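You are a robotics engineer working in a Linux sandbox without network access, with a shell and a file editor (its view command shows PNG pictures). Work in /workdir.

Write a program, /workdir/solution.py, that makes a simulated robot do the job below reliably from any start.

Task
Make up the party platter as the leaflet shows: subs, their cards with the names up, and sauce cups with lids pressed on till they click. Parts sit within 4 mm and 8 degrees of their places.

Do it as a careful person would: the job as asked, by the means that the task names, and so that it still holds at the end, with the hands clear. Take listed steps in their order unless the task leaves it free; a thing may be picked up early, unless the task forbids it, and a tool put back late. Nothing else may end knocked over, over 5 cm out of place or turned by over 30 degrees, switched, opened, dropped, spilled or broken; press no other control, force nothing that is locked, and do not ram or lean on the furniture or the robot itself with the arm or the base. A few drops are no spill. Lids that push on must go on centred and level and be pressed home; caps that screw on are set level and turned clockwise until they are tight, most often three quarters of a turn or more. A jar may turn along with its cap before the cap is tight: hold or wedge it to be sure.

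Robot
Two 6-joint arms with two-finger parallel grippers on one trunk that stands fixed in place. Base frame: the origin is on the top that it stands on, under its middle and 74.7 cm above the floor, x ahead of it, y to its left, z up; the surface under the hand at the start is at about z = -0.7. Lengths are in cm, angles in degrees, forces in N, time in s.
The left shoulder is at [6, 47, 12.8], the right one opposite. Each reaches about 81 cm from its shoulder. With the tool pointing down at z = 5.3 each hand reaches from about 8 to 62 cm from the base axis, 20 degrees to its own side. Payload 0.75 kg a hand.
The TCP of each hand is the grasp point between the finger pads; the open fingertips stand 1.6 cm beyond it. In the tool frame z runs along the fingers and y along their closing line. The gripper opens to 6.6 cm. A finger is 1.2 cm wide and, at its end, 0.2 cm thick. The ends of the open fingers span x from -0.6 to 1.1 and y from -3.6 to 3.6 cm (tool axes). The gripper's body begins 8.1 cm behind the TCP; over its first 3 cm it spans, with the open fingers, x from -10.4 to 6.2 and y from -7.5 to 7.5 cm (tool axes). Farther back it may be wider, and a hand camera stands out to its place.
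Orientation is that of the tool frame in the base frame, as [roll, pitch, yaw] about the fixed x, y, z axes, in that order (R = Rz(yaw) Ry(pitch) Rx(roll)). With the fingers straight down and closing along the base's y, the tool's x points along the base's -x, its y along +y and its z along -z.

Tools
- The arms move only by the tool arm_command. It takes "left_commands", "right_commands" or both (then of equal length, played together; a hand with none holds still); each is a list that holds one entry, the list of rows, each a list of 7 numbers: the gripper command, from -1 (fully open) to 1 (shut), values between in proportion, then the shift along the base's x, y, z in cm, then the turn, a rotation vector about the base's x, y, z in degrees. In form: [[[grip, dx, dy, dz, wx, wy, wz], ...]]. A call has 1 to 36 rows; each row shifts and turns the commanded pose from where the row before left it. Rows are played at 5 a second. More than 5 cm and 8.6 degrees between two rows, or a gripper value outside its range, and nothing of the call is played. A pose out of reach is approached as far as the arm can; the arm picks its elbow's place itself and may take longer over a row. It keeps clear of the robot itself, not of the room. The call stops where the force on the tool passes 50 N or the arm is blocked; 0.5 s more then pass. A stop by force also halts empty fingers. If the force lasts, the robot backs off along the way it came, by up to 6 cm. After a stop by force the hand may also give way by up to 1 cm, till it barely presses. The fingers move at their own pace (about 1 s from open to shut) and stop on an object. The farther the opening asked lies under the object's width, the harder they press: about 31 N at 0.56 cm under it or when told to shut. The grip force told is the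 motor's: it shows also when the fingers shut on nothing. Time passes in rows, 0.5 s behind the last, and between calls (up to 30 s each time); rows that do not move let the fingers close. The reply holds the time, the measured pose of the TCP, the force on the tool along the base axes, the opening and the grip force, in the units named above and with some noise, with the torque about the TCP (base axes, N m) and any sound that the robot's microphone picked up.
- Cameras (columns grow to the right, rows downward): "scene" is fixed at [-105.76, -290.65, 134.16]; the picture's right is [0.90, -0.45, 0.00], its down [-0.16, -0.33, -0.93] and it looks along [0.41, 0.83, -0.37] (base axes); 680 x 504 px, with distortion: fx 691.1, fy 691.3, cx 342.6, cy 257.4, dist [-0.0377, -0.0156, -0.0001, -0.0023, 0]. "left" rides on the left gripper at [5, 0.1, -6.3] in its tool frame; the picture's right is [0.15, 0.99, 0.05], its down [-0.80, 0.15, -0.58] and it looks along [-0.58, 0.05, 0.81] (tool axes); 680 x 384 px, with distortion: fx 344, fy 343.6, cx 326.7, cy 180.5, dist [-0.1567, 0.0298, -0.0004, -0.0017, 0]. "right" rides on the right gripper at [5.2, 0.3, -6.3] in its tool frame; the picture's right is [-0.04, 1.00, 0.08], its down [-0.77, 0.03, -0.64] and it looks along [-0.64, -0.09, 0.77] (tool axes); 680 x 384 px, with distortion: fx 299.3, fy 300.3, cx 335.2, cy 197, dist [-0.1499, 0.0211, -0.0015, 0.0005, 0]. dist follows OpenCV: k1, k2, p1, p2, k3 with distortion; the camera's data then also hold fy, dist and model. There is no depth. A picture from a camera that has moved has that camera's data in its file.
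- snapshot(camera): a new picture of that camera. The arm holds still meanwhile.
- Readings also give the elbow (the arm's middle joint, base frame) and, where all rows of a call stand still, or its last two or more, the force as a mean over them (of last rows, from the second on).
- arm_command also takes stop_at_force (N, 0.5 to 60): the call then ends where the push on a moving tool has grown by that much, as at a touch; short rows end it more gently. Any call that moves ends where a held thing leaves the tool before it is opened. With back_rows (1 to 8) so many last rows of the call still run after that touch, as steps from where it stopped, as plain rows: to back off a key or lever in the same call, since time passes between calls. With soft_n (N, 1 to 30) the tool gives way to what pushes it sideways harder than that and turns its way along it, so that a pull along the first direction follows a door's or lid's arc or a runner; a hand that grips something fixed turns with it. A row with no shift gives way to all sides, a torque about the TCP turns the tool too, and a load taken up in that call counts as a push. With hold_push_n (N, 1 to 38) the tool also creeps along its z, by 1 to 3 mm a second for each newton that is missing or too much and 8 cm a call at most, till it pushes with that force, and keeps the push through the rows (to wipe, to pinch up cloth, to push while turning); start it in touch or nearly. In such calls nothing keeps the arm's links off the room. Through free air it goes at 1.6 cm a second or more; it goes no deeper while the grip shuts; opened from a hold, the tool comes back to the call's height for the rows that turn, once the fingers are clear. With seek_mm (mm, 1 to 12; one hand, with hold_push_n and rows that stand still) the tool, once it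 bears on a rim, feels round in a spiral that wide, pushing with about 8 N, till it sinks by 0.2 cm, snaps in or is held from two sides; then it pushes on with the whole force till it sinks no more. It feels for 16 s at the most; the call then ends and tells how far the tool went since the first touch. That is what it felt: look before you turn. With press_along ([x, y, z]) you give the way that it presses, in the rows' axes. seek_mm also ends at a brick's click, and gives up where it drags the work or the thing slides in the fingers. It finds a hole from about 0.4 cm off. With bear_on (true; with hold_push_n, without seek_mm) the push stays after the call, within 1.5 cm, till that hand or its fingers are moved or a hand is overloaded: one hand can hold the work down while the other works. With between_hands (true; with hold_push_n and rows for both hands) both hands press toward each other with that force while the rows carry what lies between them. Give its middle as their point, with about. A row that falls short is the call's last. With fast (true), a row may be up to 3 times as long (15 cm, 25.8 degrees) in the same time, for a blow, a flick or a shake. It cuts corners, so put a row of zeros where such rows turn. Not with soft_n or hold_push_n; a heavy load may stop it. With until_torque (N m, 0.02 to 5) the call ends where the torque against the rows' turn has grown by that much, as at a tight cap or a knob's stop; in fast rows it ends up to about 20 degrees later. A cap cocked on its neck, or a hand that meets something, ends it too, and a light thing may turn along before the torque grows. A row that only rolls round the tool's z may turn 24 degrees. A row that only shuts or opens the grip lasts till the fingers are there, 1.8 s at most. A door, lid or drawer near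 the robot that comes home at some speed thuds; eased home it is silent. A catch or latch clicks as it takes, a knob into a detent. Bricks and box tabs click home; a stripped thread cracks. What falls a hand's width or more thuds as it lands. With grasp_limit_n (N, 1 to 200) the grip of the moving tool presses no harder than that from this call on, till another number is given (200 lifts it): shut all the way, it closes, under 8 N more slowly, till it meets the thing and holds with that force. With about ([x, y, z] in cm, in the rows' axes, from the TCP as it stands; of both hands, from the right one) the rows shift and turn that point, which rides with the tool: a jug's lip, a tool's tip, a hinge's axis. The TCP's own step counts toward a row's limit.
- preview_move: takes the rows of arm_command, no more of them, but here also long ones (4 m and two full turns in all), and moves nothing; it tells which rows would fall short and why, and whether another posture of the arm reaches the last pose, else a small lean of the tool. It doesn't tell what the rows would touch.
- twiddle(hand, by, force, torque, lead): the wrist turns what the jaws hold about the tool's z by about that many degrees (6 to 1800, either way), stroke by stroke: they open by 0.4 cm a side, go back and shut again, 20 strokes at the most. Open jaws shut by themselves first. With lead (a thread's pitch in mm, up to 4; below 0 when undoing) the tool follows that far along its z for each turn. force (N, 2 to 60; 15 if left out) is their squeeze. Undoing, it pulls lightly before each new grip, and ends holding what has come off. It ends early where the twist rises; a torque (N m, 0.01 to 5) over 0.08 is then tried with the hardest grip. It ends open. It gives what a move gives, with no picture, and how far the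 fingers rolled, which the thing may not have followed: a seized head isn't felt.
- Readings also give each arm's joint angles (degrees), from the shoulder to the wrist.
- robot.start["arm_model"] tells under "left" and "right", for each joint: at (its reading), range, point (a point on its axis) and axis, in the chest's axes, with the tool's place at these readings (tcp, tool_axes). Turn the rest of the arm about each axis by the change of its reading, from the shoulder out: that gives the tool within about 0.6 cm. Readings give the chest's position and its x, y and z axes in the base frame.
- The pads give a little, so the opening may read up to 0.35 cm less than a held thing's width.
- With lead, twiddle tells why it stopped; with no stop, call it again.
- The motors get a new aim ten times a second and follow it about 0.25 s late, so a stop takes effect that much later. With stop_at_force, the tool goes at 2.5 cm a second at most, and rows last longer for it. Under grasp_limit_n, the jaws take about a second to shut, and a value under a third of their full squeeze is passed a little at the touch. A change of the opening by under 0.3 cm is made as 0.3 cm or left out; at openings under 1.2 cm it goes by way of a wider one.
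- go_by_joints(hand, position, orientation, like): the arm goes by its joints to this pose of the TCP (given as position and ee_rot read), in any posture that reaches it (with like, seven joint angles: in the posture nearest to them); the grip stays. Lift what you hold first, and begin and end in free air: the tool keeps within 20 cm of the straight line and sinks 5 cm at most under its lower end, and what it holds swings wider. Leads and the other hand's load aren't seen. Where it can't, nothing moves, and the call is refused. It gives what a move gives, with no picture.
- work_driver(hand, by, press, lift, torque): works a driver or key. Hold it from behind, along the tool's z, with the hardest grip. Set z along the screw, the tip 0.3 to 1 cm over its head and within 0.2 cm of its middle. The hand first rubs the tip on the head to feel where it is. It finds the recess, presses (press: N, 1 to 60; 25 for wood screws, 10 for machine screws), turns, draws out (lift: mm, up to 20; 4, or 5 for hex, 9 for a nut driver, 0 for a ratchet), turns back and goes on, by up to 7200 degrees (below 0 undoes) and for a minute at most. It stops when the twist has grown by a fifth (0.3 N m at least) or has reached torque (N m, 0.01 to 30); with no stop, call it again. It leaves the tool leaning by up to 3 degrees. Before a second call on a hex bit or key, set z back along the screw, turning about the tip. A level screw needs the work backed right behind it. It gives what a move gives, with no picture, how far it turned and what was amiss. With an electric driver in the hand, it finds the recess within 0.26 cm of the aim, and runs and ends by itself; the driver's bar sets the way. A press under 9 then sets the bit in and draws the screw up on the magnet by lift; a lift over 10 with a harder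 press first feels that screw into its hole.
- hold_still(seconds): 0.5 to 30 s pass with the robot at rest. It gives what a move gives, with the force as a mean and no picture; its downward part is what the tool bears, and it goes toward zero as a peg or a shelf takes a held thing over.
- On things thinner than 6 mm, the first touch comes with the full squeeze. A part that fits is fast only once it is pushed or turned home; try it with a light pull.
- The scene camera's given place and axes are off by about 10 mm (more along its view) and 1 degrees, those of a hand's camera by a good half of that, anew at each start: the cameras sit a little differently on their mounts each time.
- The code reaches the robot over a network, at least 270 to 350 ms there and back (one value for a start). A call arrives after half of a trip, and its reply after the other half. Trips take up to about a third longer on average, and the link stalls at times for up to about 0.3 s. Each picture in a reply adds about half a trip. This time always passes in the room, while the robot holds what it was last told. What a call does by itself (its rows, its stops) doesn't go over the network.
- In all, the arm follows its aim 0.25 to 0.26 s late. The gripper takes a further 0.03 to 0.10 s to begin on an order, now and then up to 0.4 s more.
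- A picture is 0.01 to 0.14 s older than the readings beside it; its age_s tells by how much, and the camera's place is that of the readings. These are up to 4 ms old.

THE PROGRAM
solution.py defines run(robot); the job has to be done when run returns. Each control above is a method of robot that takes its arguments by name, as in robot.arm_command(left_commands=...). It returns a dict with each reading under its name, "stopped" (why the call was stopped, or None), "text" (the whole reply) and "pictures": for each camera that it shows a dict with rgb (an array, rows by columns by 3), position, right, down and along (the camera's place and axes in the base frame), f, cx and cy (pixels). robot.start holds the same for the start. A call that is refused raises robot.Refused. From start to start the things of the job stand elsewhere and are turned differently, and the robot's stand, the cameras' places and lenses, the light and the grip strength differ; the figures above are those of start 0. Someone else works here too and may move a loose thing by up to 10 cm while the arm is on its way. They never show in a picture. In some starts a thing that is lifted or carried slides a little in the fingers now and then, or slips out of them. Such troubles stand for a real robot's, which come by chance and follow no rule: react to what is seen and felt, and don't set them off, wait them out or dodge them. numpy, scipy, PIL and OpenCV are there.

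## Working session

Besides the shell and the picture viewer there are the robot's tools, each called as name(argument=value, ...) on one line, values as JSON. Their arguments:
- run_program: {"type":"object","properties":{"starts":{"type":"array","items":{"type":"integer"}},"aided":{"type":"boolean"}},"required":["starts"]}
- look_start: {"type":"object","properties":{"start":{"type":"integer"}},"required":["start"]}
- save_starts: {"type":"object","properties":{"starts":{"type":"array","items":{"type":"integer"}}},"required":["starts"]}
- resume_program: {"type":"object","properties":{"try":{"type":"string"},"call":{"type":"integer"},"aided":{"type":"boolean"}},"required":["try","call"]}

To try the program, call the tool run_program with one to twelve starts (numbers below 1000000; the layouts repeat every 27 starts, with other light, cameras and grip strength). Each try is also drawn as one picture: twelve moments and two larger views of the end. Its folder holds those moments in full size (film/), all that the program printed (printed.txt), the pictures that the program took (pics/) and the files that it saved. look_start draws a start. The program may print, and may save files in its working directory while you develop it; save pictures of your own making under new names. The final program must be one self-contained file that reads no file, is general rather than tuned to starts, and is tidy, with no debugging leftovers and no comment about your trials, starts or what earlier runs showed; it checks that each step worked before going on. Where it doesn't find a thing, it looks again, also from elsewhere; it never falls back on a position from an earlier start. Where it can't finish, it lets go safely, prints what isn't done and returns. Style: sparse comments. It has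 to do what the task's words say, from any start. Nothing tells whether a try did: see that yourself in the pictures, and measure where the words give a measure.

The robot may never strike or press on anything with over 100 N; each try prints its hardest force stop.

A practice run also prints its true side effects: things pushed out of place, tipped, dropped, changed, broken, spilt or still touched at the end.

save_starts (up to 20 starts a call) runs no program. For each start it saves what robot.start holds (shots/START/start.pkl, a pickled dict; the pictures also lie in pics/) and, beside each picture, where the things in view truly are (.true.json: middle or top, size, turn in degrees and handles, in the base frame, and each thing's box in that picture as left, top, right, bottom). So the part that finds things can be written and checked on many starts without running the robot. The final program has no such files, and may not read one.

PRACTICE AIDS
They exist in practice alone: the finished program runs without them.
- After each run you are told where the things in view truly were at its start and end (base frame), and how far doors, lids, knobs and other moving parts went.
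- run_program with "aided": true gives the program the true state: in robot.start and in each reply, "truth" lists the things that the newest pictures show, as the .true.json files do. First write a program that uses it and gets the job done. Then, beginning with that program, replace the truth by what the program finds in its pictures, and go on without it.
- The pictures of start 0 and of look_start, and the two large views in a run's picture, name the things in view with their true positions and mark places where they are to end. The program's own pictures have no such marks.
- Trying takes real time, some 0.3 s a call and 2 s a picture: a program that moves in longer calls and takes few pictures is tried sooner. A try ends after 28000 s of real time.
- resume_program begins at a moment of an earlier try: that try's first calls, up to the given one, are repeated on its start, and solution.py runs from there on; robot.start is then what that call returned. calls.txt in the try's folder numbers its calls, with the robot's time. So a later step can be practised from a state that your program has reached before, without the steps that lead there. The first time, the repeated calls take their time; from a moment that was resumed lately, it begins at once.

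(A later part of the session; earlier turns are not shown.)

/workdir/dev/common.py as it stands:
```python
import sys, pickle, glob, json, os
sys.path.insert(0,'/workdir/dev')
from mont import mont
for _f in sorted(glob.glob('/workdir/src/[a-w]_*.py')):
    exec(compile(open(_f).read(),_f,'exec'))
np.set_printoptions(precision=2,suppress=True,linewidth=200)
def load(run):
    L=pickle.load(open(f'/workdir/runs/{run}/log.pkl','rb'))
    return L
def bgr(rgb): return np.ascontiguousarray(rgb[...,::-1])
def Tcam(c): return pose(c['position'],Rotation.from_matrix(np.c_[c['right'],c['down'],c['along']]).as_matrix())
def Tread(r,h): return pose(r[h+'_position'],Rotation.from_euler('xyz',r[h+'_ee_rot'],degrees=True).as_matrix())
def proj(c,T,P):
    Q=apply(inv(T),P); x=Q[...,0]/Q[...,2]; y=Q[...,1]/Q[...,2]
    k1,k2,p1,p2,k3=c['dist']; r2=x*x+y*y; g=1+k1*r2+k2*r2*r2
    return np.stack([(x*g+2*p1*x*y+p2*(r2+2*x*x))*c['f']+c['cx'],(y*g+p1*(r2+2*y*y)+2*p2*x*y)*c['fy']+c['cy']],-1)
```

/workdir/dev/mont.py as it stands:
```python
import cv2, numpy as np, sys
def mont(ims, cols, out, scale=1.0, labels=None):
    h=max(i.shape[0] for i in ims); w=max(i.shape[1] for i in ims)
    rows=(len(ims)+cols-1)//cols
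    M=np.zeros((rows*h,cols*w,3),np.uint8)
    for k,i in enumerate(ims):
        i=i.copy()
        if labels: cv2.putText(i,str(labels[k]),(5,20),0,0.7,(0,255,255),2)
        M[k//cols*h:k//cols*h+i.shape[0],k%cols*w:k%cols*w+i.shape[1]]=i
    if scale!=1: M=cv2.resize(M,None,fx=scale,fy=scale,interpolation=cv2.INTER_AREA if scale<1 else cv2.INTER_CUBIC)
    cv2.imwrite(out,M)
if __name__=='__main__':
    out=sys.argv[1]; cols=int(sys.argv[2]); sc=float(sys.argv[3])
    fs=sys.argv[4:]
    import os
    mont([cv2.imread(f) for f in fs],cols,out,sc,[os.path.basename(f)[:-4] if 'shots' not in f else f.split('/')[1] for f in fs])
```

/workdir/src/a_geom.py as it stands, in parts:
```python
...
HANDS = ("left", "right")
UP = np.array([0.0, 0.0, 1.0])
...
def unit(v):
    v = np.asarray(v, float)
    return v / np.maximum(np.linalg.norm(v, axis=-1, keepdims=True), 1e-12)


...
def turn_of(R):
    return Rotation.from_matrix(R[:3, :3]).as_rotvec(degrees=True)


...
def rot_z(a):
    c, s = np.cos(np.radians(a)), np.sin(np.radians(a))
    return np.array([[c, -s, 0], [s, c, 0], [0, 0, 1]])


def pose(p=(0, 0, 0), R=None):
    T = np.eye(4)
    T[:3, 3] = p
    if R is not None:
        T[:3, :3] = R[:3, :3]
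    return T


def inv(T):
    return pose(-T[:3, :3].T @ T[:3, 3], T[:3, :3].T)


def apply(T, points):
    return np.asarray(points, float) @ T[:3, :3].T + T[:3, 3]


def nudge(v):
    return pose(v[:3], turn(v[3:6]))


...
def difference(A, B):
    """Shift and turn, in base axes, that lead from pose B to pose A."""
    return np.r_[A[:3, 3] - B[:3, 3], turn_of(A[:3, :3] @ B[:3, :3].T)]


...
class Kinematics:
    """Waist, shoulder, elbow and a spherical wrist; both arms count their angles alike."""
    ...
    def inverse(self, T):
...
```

View /tmp/m.png

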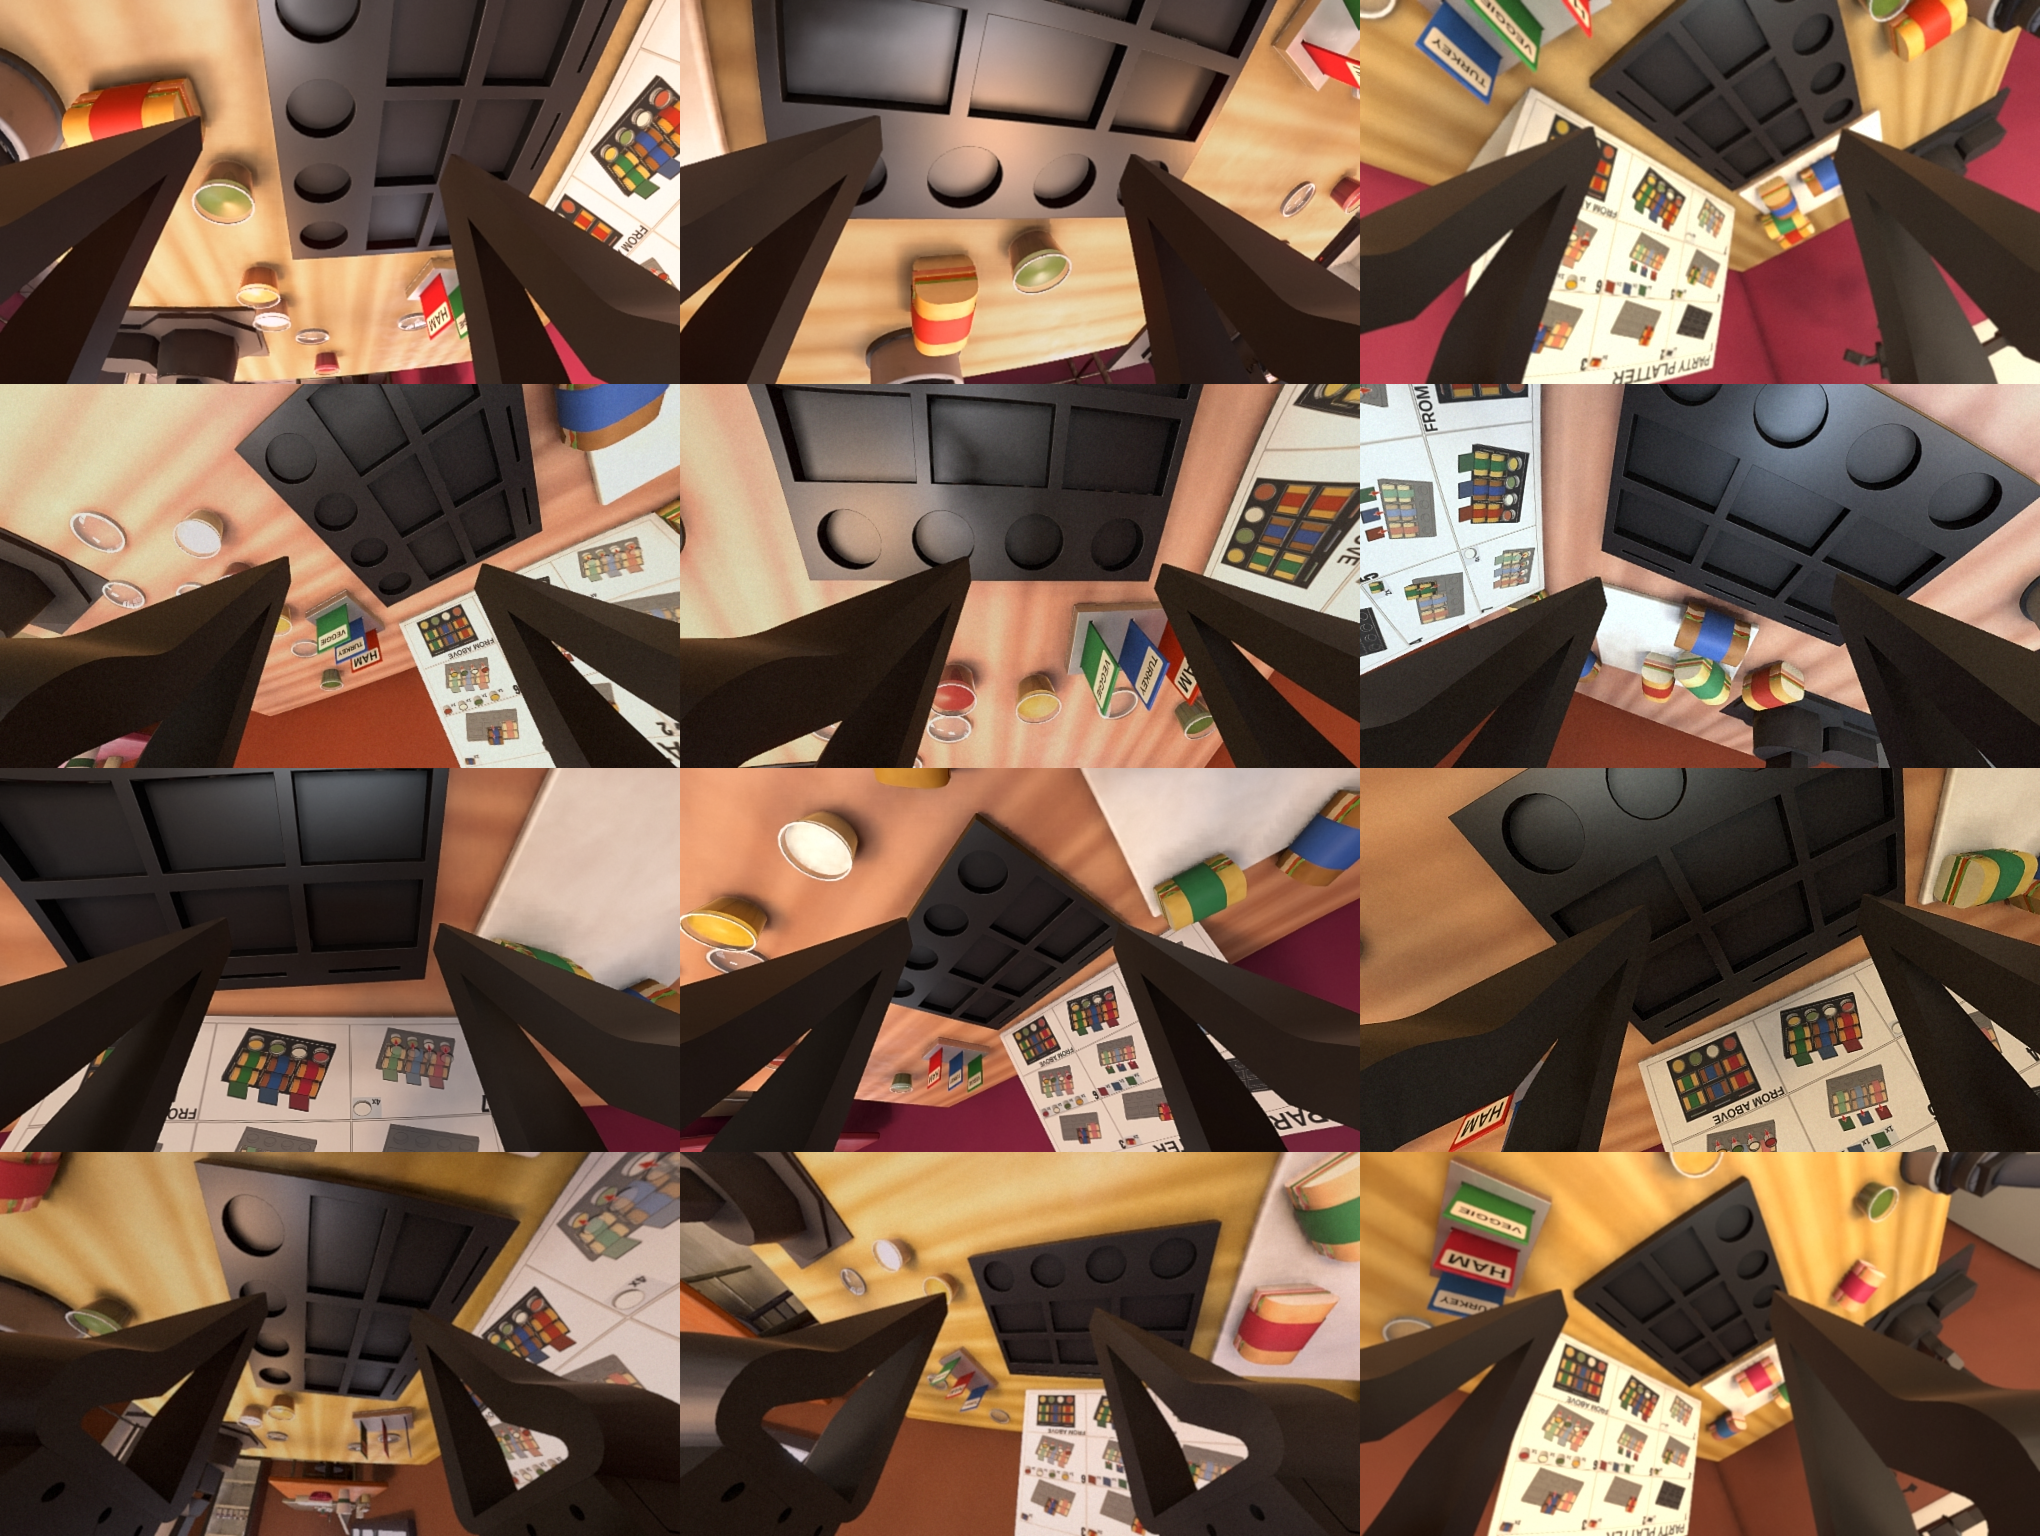

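```bash
cd /workdir && python3 - <<'E'
import sys; sys.path.insert(0,'/workdir/dev')
from common import *
ims=[]
for run,ks in (('006_start0',(10,14)),('006_start3',(11,57)),('006_start10',(12,58))):
    L=load(run)
    pl=L[0][2]['truth'][0]; P=pose([*pl['centre'][:2],pl['foot_top_z'][1]],rot_z(pl['yaw'])); s=pl['size'][0]/32
    for k in ks:
        _,h,r,m=L[k]; c=r['pictures'][h]
        X,Y=np.meshgrid(np.arange(-19,19,0.04),np.arange(15,-15,-0.04))
        uv=proj(c,Tcam(c),apply(P,np.stack([X,Y,0*X],-1)*s)).astype(np.float32)
        im=cv2.remap(bgr(c['rgb']),uv[...,0],uv[...,1],cv2.INTER_CUBIC)
        im=(255*(im/255)**0.55).astype(np.uint8)
        cv2.rectangle(im,(int(3/0.04),int(2.4/0.04)),(int(35/0.04),int(27.6/0.04)),(0,255,0),1)
        ims.append(im)
mont(ims,2,'/tmp/m.png',0.85)
E
```

```text
(no output)
```

View /tmp/m.png

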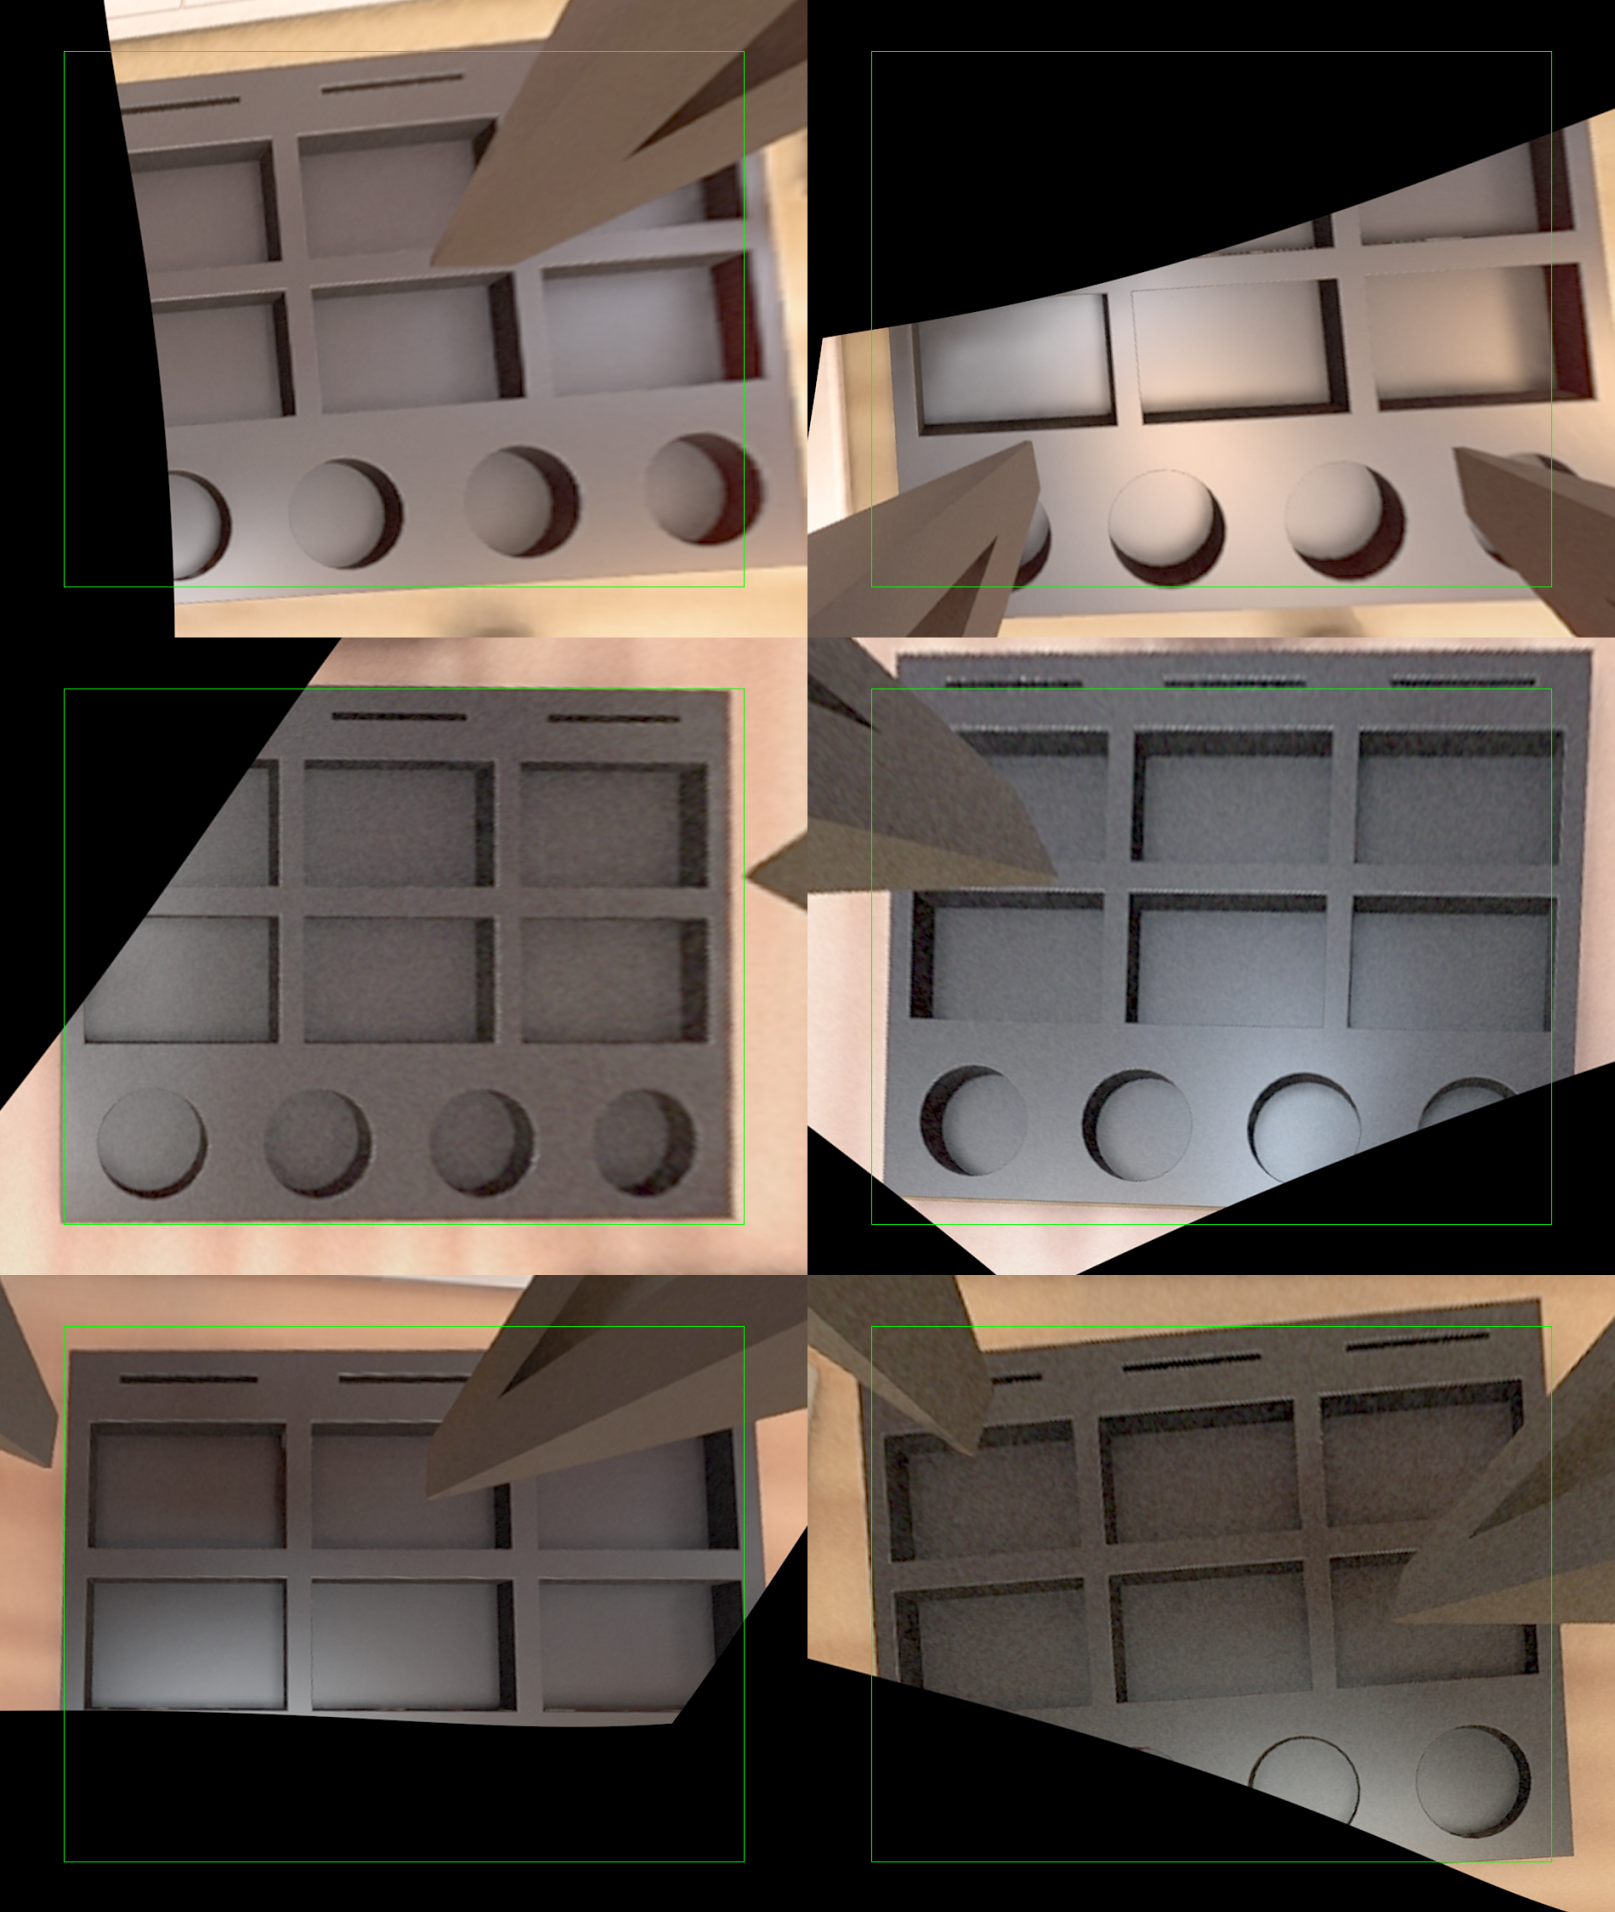

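```bash
cd /workdir && python3 - <<'E'
import sys; sys.path.insert(0,'/workdir/dev')
from common import *
ims=[]
for run,ks in (('006_start24',(1,3,6)),('006_start10',(45,47,50)),('006_start3',(45,47,49))):
    L=load(run)
    for k in ks:
        _,h,r,m=L[k]; c=r['pictures'][h]
        im=bgr(c['rgb']); im=(255*(im/255)**0.55).astype(np.uint8)
        am=L[0][2]['arm_model'][h]
        T0=pose(np.array(am['tcp'])+[0,0,12.8],np.array(am['tool_axes']).T)
        M=inv(T0)@Tcam(L[0][2]['pictures'][h])
        w=m[h+'_gripper_width']; print(w, difference(T0,Tread(L[0][2],h)), difference(Tcam(c)@inv(M),Tread(m,h)))
        for p in [(x,s*w/2,1.6) for x in(-.6,.6) for s in (1,-1)]:
            cv2.circle(im,tuple(np.round(proj(c,M,p)).astype(int)),2,(0,0,255),-1)
        ims.append(im)
mont(ims,3,'/tmp/m.png')
E
```

```text
6.61 [ 0.02 -0.01  0.01 -0.04 -0.01 -0.03] [-0.01 -0.01 -0.    0.02  0.02 -0.01]
3.29 [ 0.02 -0.01  0.01 -0.04 -0.01 -0.03] [-0.01  0.   -0.    0.01  0.02 -0.01]
0.0 [ 0.02 -0.01  0.01 -0.04 -0.01 -0.03] [-0.02  0.   -0.    0.01  0.02 -0.01]
6.6 [-0.01  0.01 -0.02 -0.   -0.04 -0.  ] [ 0.01 -0.01 -0.01 -0.02 -0.05  0.  ]
3.3 [-0.01  0.01 -0.02 -0.   -0.04 -0.  ] [ 0.02 -0.02 -0.   -0.02  0.02 -0.02]
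0.0 [-0.01  0.01 -0.02 -0.   -0.04 -0.  ] [ 0.02 -0.01  0.02 -0.02  0.02 -0.02]
6.6 [ 0.01  0.   -0.01 -0.05 -0.02 -0.04] [-0.01  0.   -0.03 -0.01 -0.04 -0.04]
3.3 [ 0.01  0.   -0.01 -0.05 -0.02 -0.04] [-0.02  0.03 -0.05 -0.01  0.06 -0.04]
0.4 [ 0.01  0.   -0.01 -0.05 -0.02 -0.04] [-0.02  0.03 -0.05 -0.01  0.06 -0.04]
```

View /tmp/m.png

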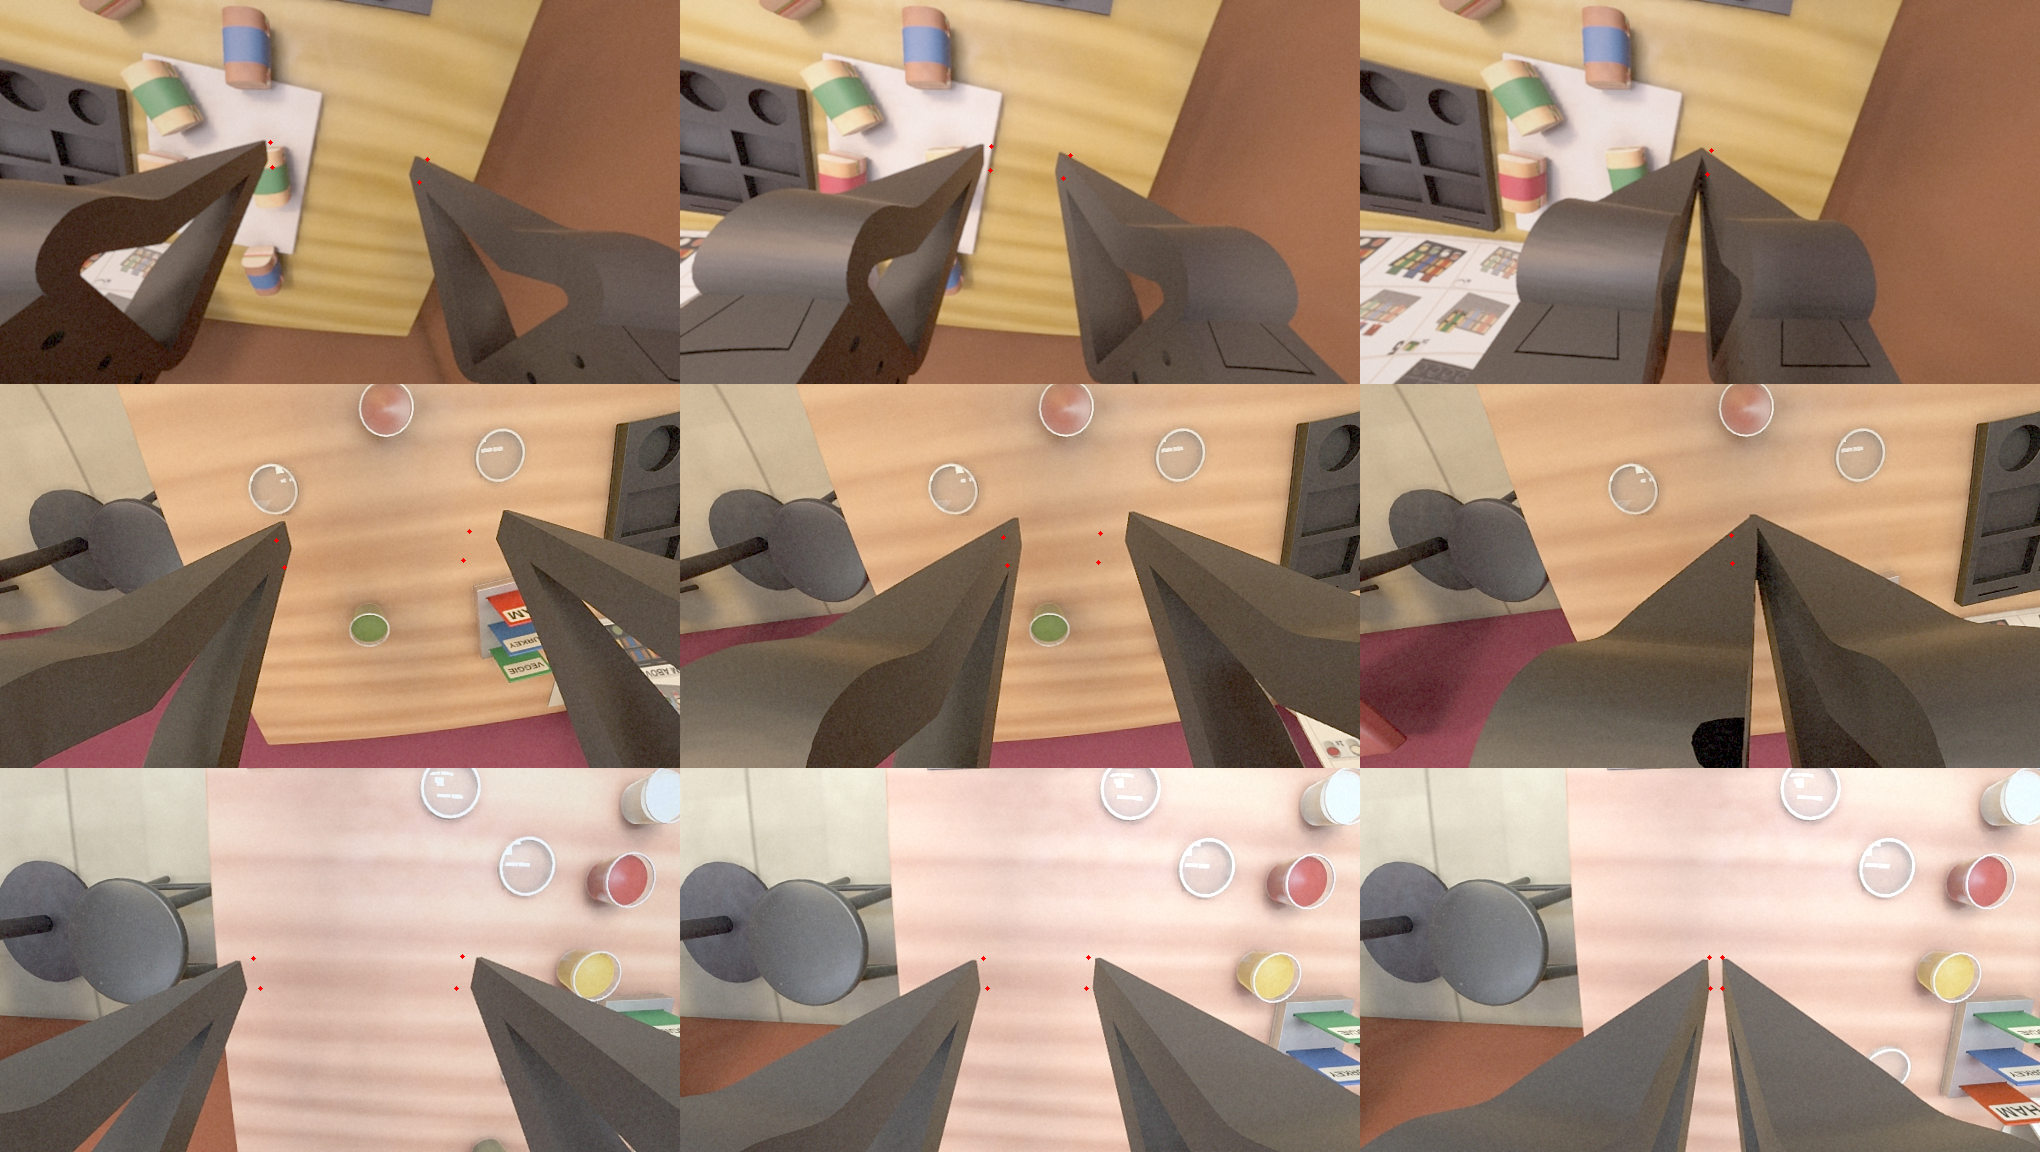

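```bash
cd /workdir && cat > src/b_vision.py <<'E'


# ---------------------------------------------------------------- pictures and edges

class View:
    """One picture with its lens. T is the camera's pose, free marks what the hand doesn't hide."""

    def __init__(self, picture):
        self.rgb = np.ascontiguousarray(picture["rgb"])
        self.T = pose(picture["position"], Rotation.from_matrix(
            np.c_[picture["right"], picture["down"], picture["along"]]).as_matrix())
        self.f = np.array([picture["f"], picture.get("fy", picture["f"])])
        self.centre = np.array([picture["cx"], picture["cy"]])
        self.dist = np.array(picture.get("dist", np.zeros(5)), float)
        self.size = np.array(self.rgb.shape[1::-1])
        self.free = np.ones(self.rgb.shape[:2], np.uint8)
        self.colour = self.rgb.astype(np.float32)
        self.grey = self.colour.mean(2)
        fine = self.grey - cv2.blur(self.grey, (3, 3))
        self.grain = 1.5 * np.median(np.abs(fine[::3, ::3])) + 0.2

    def lens(self, P):
        """Pixels of points in the camera's axes."""
        z = np.maximum(P[..., 2], 0.05)
        x, y = P[..., 0] / z, P[..., 1] / z
        k1, k2, p1, p2, k3 = self.dist
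        r2 = np.minimum(x * x + y * y, 5.0)
        g = 1 + r2 * (k1 + r2 * (k2 + r2 * k3))
        return np.stack([x * g + 2 * p1 * x * y + p2 * (r2 + 2 * x * x),
                         y * g + p1 * (r2 + 2 * y * y) + 2 * p2 * x * y], -1) * self.f + self.centre

    def project(self, points):
        return self.lens(apply(inv(self.T), points))

    def rays(self, pixels):
        K = np.array([[self.f[0], 0, self.centre[0]], [0, self.f[1], self.centre[1]], [0, 0, 1]])
        flat = cv2.undistortPointsIter(np.asarray(pixels, float).reshape(-1, 1, 2), K, self.dist, None, None,
                                       (cv2.TERM_CRITERIA_COUNT, 30, 0))[:, 0]
        return unit(np.c_[flat, np.ones(len(flat))]) @ self.T[:3, :3].T

    def on_level(self, pixels, z):
        d = self.rays(pixels)
        return self.T[:3, 3] + d * ((z - self.T[2, 3]) / np.minimum(d[:, 2], -0.02))[:, None]

    def clear(self, P, margin=3):
        """Which points, in the camera's axes, are in the picture and not behind the hand."""
        px = self.lens(P)
        ok = (P[..., 2] > 0.42 * np.linalg.norm(P, axis=-1))
        ok &= np.all((px > margin) & (px < self.size - 1 - margin), -1)
        at = np.round(np.where(ok[..., None], px, 0)).astype(int)
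        return ok & (self.free[at[..., 1], at[..., 0]] > 0)

    def sees(self, points, margin=3):
        return self.clear(apply(inv(self.T), points), margin)


def sample(image, px):
    px = np.asarray(px, np.float32)
    flat = px.reshape(len(px), -1, 2)
    out = cv2.remap(image, flat[..., 0], flat[..., 1], cv2.INTER_LINEAR, borderMode=cv2.BORDER_REPLICATE)
    return out.reshape(px.shape[:-1] + image.shape[2:])


def blot(view, mask, P, grow=0, value=0):
    """Paints the outline of a convex body, given by corners in the camera's axes, into a mask."""
    P = P[P[:, 2] > 0.2]
    if len(P) < 3:
        return
    hull = P[cv2.convexHull((P[:, :2] / P[:, 2:]).astype(np.float32), returnPoints=False)[:, 0]]
    t = np.linspace(0, 1, 10, endpoint=False)[None, :, None]
    rim = (hull[:, None] * (1 - t) + np.roll(hull, -1, 0)[:, None] * t).reshape(-1, 3)
    px = np.round(np.clip(view.lens(rim), -5000, 5000)).astype(np.int32)
    cv2.fillPoly(mask, [px], value)
    if grow:
        cv2.polylines(mask, [px], True, value, int(2 * grow))


class Edges:
    """Points on a model's edges with the edges' direction and a direction towards their brighter side."""

    def __init__(self, points, along, bright):
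        self.points = np.asarray(points, float)
        self.along = np.broadcast_to(along, self.points.shape).astype(float)
        self.bright = np.broadcast_to(bright, self.points.shape).astype(float)

    def __len__(self):
        return len(self.points)

    def __getitem__(self, keep):
        return Edges(self.points[keep], self.along[keep], self.bright[keep])

    def placed(self, T):
        return Edges(apply(T, self.points), self.along @ T[:3, :3].T, self.bright @ T[:3, :3].T)

    @staticmethod
    def join(parts):
        return Edges(*(np.vstack([getattr(p, name) for p in parts]) for name in ("points", "along", "bright")))

    @staticmethod
    def line(a, b, bright, count, inset=0.06):
        a, b = np.array(a, float), np.array(b, float)
        return Edges(a + np.linspace(inset, 1 - inset, count)[:, None] * (b - a), unit(b - a), bright)

    @staticmethod
    def circle(centre, radius, count, sign=1):
        a = np.linspace(0, 2 * np.pi, count, endpoint=False)
        out = np.c_[np.cos(a), np.sin(a), 0 * a]
        return Edges(np.array(centre) + radius * out, np.cross(UP, out), sign * out)

    def pixels(self, view):
        """Pixels and unit normals, towards the brighter side, of edges in the camera's axes."""
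        px = view.lens(self.points)
        t = unit(view.lens(self.points + 0.02 * self.along) - px)
        n = np.c_[-t[:, 1], t[:, 0]]
        side = np.sum(n * (view.lens(self.points + 0.02 * self.bright) - px), 1)
        return px, n * np.where(side < 0, -1, 1)[:, None]


def edge_response(image, px, n, reach, ridge=False):
    """Strength of a step (or of a bright line) at each half pixel along the normals."""
    steps = np.arange(-2 * reach - 12, 2 * reach + 13) / 2
    t = np.c_[-n[:, 1], n[:, 0]]
    grid = px[:, None, None] + steps[None, :, None, None] * n[:, None, None] \
        + np.array([-2.0, -1.0, 0.0, 1.0, 2.0])[None, None, :, None] * t[:, None, None]
    profile = sample(image, grid).mean(2)
    if ridge:
        smooth = ndimage.gaussian_filter1d(profile, 1.6, axis=1)
        sides = [smooth - np.roll(ndimage.minimum_filter1d(smooth, 9, axis=1), k, 1) for k in (7, -7)]
        response = np.minimum(-12 * ndimage.gaussian_filter1d(profile, 2.6, axis=1, order=2), np.minimum(*sides))
    else:
        response = 6 * ndimage.gaussian_filter1d(profile, 1.6, axis=1, order=1)
    return steps[11:-11], response[:, 11:-11]


def find_edges(image, px, n, reach, least, ridge=False):
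    """Offsets along the normals of the likeliest edges, and their weights (0 where there is none)."""
    steps, g = edge_response(image, px, n, reach, ridge)
    mid = g[:, 1:-1]
    peak = (mid >= g[:, :-2]) & (mid > g[:, 2:]) & (mid > least)
    score = np.where(peak, np.sqrt(np.abs(mid)) * np.exp(-0.8 * (steps[1:-1] / reach) ** 2), 0)
    k = score.argmax(1) + 1
    rows = np.arange(len(px))
    a, b, c = g[rows, k - 1], g[rows, k], g[rows, k + 1]
    offset = steps[k] + 0.25 * (a - c) / np.minimum(a - 2 * b + c, -1e-6)
    found = score.max(1) > 0
    return np.where(found, offset, 0), np.where(found, np.minimum(1, b / (4 * least)), 0)


class Fit:
    """A model's pose in the camera's axes, with what speaks for it."""

    def __init__(self, T):
        self.T = T
        self.tried = self.hits = 0
        self.information = np.zeros((6, 6))
        self.points, self.px, self.normals = np.zeros((0, 3)), np.zeros((0, 2)), np.zeros((0, 2))

    @property
    def share(self):
        return self.hits / max(self.tried, 1)


def slopes(view, T, points, normals):
    """How far model points move along their normals in the picture for each nudge of the model's pose."""
    P = apply(T, points)
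    px = view.lens(P)
    g = np.stack([np.sum((view.lens(P + 1e-3 * T[:3, k]) - px) * normals, 1) / 1e-3 for k in range(3)], 1)
    return px, np.c_[g, np.radians(np.cross(points, g))]


def fit_edges(view, model, T, spread, reaches, start=None):
    """Pulls a model onto the picture. model(eye) lists (edges, image, least strength, ridge) as seen from eye."""
    fit = Fit(T if start is None else start)
    prior = np.linalg.inv(spread) if np.ndim(spread) == 2 else np.diag(1 / np.square(spread))
    for reach in reaches:
        found, fit.tried, fit.hits = [], 0, 0
        for edges, image, least, ridge in model(inv(fit.T)[:3, 3]):
            edges = edges[view.clear(apply(fit.T, edges.points))]
            if len(edges):
                px, n = edges.placed(fit.T).pixels(view)
                offset, weight = find_edges(image, px, n, reach, least, ridge)
                found.append(np.c_[edges.points, px + offset[:, None] * n, n, weight][weight > 0])
                fit.tried += len(edges)
        if sum(map(len, found)) < 6:
            return fit
        found = np.vstack(found)
        points, target, n, weight = found[:, :3], found[:, 3:5], found[:, 5:7], found[:, 7]
        for width in (0.6, 0.35, 0.2, 0.15):
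            px, J = slopes(view, fit.T, points, n)
            miss = np.sum((target - px) * n, 1)
            scale = max(width * reach, 0.6)
            w = weight / (1 + (miss / scale) ** 2) ** 2 / scale ** 2
            fit.information = J.T @ (J * w[:, None])
            gone = inv(T) @ fit.T
            pull = prior @ np.r_[gone[:3, 3], turn_of(gone)]
            fit.T = fit.T @ nudge(np.linalg.solve(fit.information + prior, J.T @ (w * miss) - pull))
        good = np.abs(miss) < max(1.2, 0.2 * reach)
        fit.points, fit.px, fit.normals, fit.hits = points[good], target[good], n[good], int(good.sum())
    return fit
E
cat > dev/pl1.py <<'E'
import sys; sys.path.insert(0,'/workdir/dev')
from common import *
D=dict(W=16,H=12.62,Z=1.78,pitch=10.4,pw=4.58,y1=6.12,y2=-1.23,ph=3.0,wy=-9.0,wp=7.8,wr=2.55,sy=11.18,sw=3.25,sh=0.18,depth=1.3)
def parts(D):
    out=[]
    def rect(cx,cy,a,b,z,n,sg=1):
        return Edges.join([Edges.line((cx-a,cy+s*b,z),(cx+a,cy+s*b,z),(0,s*sg,0),max(1,int(n*a))) for s in(1,-1)]+[Edges.line((cx+s*a,cy-b,z),(cx+s*a,cy+b,z),(s*sg,0,0),max(1,int(n*b)),0.06 if b>1 else .5) for s in(1,-1)])
    outer=rect(0,0,D['W'],D['H'],0,2.5); foot=rect(0,0,D['W'],D['H'],-D['Z'],2.5)
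    hol=Edges.join([rect(i*D['pitch'],D[y],D['pw'],D['ph'],0,2.5) for i in(-1,0,1) for y in('y1','y2')]+[Edges.circle((i*D['wp'],D['wy'],0),D['wr'],24) for i in(-1.5,-.5,.5,1.5)])
    flo=Edges(hol.points-[0,0,D['depth']],hol.along,-hol.bright)
    sl=Edges.join([rect(i*D['pitch'],D['sy'],D['sw'],D['sh'],0,2.5) for i in(-1,0,1)])
    return outer,foot,hol,flo,sl
def facing(e,eye): return np.sum(unit(eye-e.points)*e.bright,1)
def models(v,D):
    outer,foot,hol,flo,sl=parts(D)
    def sil(eye): return [(Edges.join([outer[facing(outer,eye)<0],foot[facing(foot,eye)>0]]),v.grey,10,False)]
    def full(eye): return [(Edges.join([outer[facing(outer,eye)<0],hol[facing(hol,eye)<-0.1],sl]),v.grey,1.5*v.grain+1,False)]
    def al(eye): return [(Edges.join([outer[facing(outer,eye)<0],hol[facing(hol,eye)<-0.1],sl,flo[facing(flo,eye)>0.25]]),v.grey,1.5*v.grain+1,False)]
    return sil,full,al
def draw(v,f,model=None):
    im=bgr(v.rgb); im=(255*(im/255)**0.6).astype(np.uint8)
    if model:
        for e,*_ in model(inv(f.T)[:3,3]):
            P=apply(f.T,e.points)
            for p in v.lens(P[v.clear(P)]): cv2.circle(im,tuple(np.round(p).astype(int)),1,(0,0,255),-1)
    for p in f.px: cv2.circle(im,tuple(np.round(p).astype(int)),1,(0,255,0),-1)
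    return im
def views(run):
    L=load(run); out={}
    for h in HANDS:
        V=[]
        am=L[0][2]['arm_model'][h]; K=Kinematics(am,np.array([0,0,12.8]))
        T0=pose(np.array(am['tcp'])+[0,0,12.8],Rotation.from_matrix(np.array(am['tool_axes']).T).as_matrix())
        M=inv(T0)@Tcam(L[0][2]['pictures'][h])
        for _,hh,r,m in L[1:]:
            if hh==h:
                v=View(r['pictures'][h]); v.w=m[h+'_gripper_width']; v.q=K.inverse(v.T@inv(M)); v.m=m; v.colour=None; V.append(v)
        dark=np.percentile([v.grey for v in V[8:]],85,axis=0)<75
        dark[:100]=0
        free=1-cv2.dilate(cv2.morphologyEx(dark.astype(np.uint8),cv2.MORPH_OPEN,np.ones((5,5))),np.ones((13,13)))
        for v in V: v.free=free
        out[h]=(K,M,V)
    pl=L[0][2]['truth'][0]; s=pl['size'][0]/32
    P=pose([*pl['centre'][:2],pl['centre'][2]+0.89*s],rot_z(pl['yaw']))
    return out,P,s
if __name__=='__main__':
    rng=np.random.default_rng(0); R={}
    for st in (0,3,5,10,13,24):
        out,P,s=views(f'006_start{st}'); ims=[]
        for h in HANDS:
            K,M,V=out[h]; res=[]
            for i,v in enumerate(V):
                if i<8: continue
                sil,full,al=models(v,D)
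                T=inv(v.T)@P; T[:3,3]/=s
                best=None
                for k in range(4):
                    S=T@nudge(rng.normal(size=6)*[.8,.8,.3,1,1,2]*(k>0))
                    sp=[2,2,1,3,3,5]
                    f=fit_edges(v,sil,T,sp,(40,25,15,8),S)
                    f=fit_edges(v,full,T,sp,(16,10,6,4,3),f.T)
                    if best is None or f.hits>best.hits: best=f
                    if best.share>0.8: break
                res.append((i,v.q,best))
                if i%6==0 and i<32: ims.append(draw(v,best,full))
            print(st,h,[(f.hits,int(100*f.share)) for _,_,f in res])
            R[st,h]=(P,s,M,[(i,q,f.T,f.information,f.hits,f.share) for i,q,f in res])
        if st==10: mont(ims,3,'/tmp/m.png')
    pickle.dump(R,open('/tmp/fits.pkl','wb'))
E
time python3 dev/pl1.py
```

```text
0 left [(250, 100), (234, 99), (156, 98), (226, 99), (154, 93), (143, 92), (256, 100), (243, 100), (193, 97), (180, 98), (255, 99), (212, 100), (210, 96), (245, 100), (184, 98), (230, 100), (303, 100), (200, 97), (269, 98), (217, 98), (86, 42), (119, 89), (230, 99), (200, 97), (9, 100), (76, 76), (0, 0), (0, 0), (202, 92), (247, 97), (43, 50), (123, 56), (123, 83), (263, 91), (162, 100), (58, 31)]
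0 right [(83, 33), (237, 93), (174, 100), (194, 74), (160, 98), (102, 39), (178, 69), (145, 64), (252, 98), (202, 73), (182, 66), (108, 72), (90, 88), (139, 100), (142, 56), (233, 92), (153, 70), (134, 59), (257, 99), (219, 80), (59, 53), (94, 45), (75, 55), (103, 41), (232, 83), (280, 93), (7, 100), (173, 82), (213, 79), (56, 51), (0, 0), (59, 50), (0, 0), (59, 100), (169, 80), (0, 0)]
3 left [(214, 94), (306, 100), (258, 100), (251, 99), (235, 99), (268, 99), (165, 100), (187, 97), (217, 99), (233, 97), (280, 100), (289, 96), (204, 97), (206, 96), (211, 98), (250, 100), (235, 100), (247, 98), (178, 98), (212, 100), (145, 99), (184, 100), (203, 98), (195, 100), (0, 0), (141, 81), (201, 95), (194, 92), (79, 84), (83, 48), (0, 0), (41, 97), (216, 100), (0, 0), (227, 100), (33, 89)]
3 right [(202, 100), (249, 100), (155, 95), (229, 100), (254, 96), (163, 95), (270, 98), (220, 100), (232, 95), (238, 100), (272, 98), (199, 99), (235, 99), (281, 99), (83, 43), (270, 100), (249, 100), (265, 97), (203, 95), (232, 97), (209, 96), (264, 97), (233, 98), (259, 95), (116, 100), (56, 100), (133, 100), (29, 100), (0, 0), (279, 89), (0, 0), (95, 100), (53, 100), (105, 96), (19, 100), (203, 92)]
5 left [(232, 100), (238, 100), (184, 98), (233, 95), (204, 100), (149, 91), (251, 100), (237, 100), (190, 98), (174, 98), (253, 98), (206, 98), (232, 98), (213, 100), (225, 99), (169, 97), (238, 99), (269, 96), (165, 96), (267, 96), (217, 99), (223, 99), (206, 94), (113, 97), (136, 100), (106, 99), (25, 100), (53, 91), (185, 95), (269, 96), (82, 98), (70, 100), (75, 100), (36, 100), (89, 100), (109, 99)]
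5 right [(154, 70), (190, 71), (159, 77), (236, 100), (160, 76), (184, 77), (265, 100), (142, 57), (164, 99), (83, 38), (104, 54), (252, 90), (163, 70), (172, 67), (96, 65), (94, 43), (169, 69), (183, 77), (151, 73), (186, 95), (258, 92), (233, 99), (170, 67), (202, 74), (90, 100), (140, 95), (0, 0), (0, 0), (47, 50), (0, 0), (175, 98), (0, 0), (109, 97), (25, 36), (216, 100), (11, 23)]
10 left [(256, 100), (290, 95), (260, 99), (179, 100), (251, 100), (168, 96), (108, 59), (252, 99), (238, 99), (223, 100), (192, 100), (272, 99), (239, 100), (259, 98), (230, 100), (249, 100), (103, 56), (249, 100), (282, 99), (206, 99), (287, 100), (229, 100), (232, 100), (83, 37), (57, 100), (106, 100), (8, 47), (96, 42), (0, 0), (0, 0), (0, 0), (14, 100), (15, 93), (113, 100), (0, 0), (142, 100)]
10 right [(133, 98), (247, 99), (247, 97), (209, 99), (231, 99), (203, 97), (243, 100), (85, 51), (294, 96), (196, 94), (222, 99), (236, 100), (217, 99), (248, 100), (234, 100), (192, 99), (282, 100), (236, 95), (259, 97), (233, 99), (247, 100), (201, 97), (226, 100), (247, 98), (0, 0), (0, 0), (67, 100), (0, 0), (0, 0), (0, 0), (239, 85), (22, 46), (22, 50), (0, 0), (191, 100), (6, 85)]
13 left [(95, 37), (270, 98), (245, 100), (153, 98), (243, 93), (85, 46), (177, 86), (102, 40), (238, 100), (219, 99), (186, 98), (244, 96), (260, 100), (243, 96), (236, 98), (229, 94), (196, 98), (263, 99), (240, 99), (185, 97), (266, 99), (227, 99), (242, 98), (95, 45), (9, 36), (40, 100), (0, 0), (144, 48), (0, 0), (32, 39), (0, 0), (98, 98), (94, 100), (41, 60), (56, 86), (158, 93)]
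13 right [(98, 42), (141, 64), (95, 41), (94, 45), (107, 44), (248, 100), (109, 46), (126, 48), (121, 56), (119, 44), (104, 50), (80, 35), (151, 53), (117, 50), (213, 99), (139, 52), (200, 97), (215, 100), (132, 64), (104, 46), (129, 49), (186, 100), (71, 44), (148, 57), (35, 61), (54, 58), (123, 100), (37, 58), (172, 95), (278, 93), (262, 99), (97, 43), (109, 74), (31, 50), (0, 0), (49, 46)]
24 left [(200, 86), (239, 89), (236, 98), (194, 98), (236, 95), (176, 100), (215, 96), (200, 83), (227, 99), (251, 96), (214, 99), (273, 99), (272, 100), (276, 99), (232, 95), (88, 48), (277, 97), (227, 90), (84, 49), (257, 94), (176, 100), (261, 97), (236, 97), (274, 98), (93, 79), (188, 98), (47, 100), (253, 93), (179, 100), (252, 90), (219, 82), (13, 100), (48, 100), (0, 0), (117, 100), (145, 99)]
24 right [(243, 98), (198, 100), (238, 100), (191, 97), (248, 100), (146, 99), (209, 77), (217, 94), (235, 98), (237, 100), (231, 100), (158, 63), (238, 100), (230, 98), (289, 100), (243, 100), (241, 97), (238, 100), (160, 62), (209, 100), (231, 99), (270, 99), (177, 100), (137, 99), (199, 72), (89, 100), (187, 69), (96, 100), (48, 97), (77, 100), (153, 75), (0, 0), (0, 0), (186, 100), (0, 0), (141, 91)]
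real	0m26.674s
user	0m26.582s
sys	0m0.544s
```

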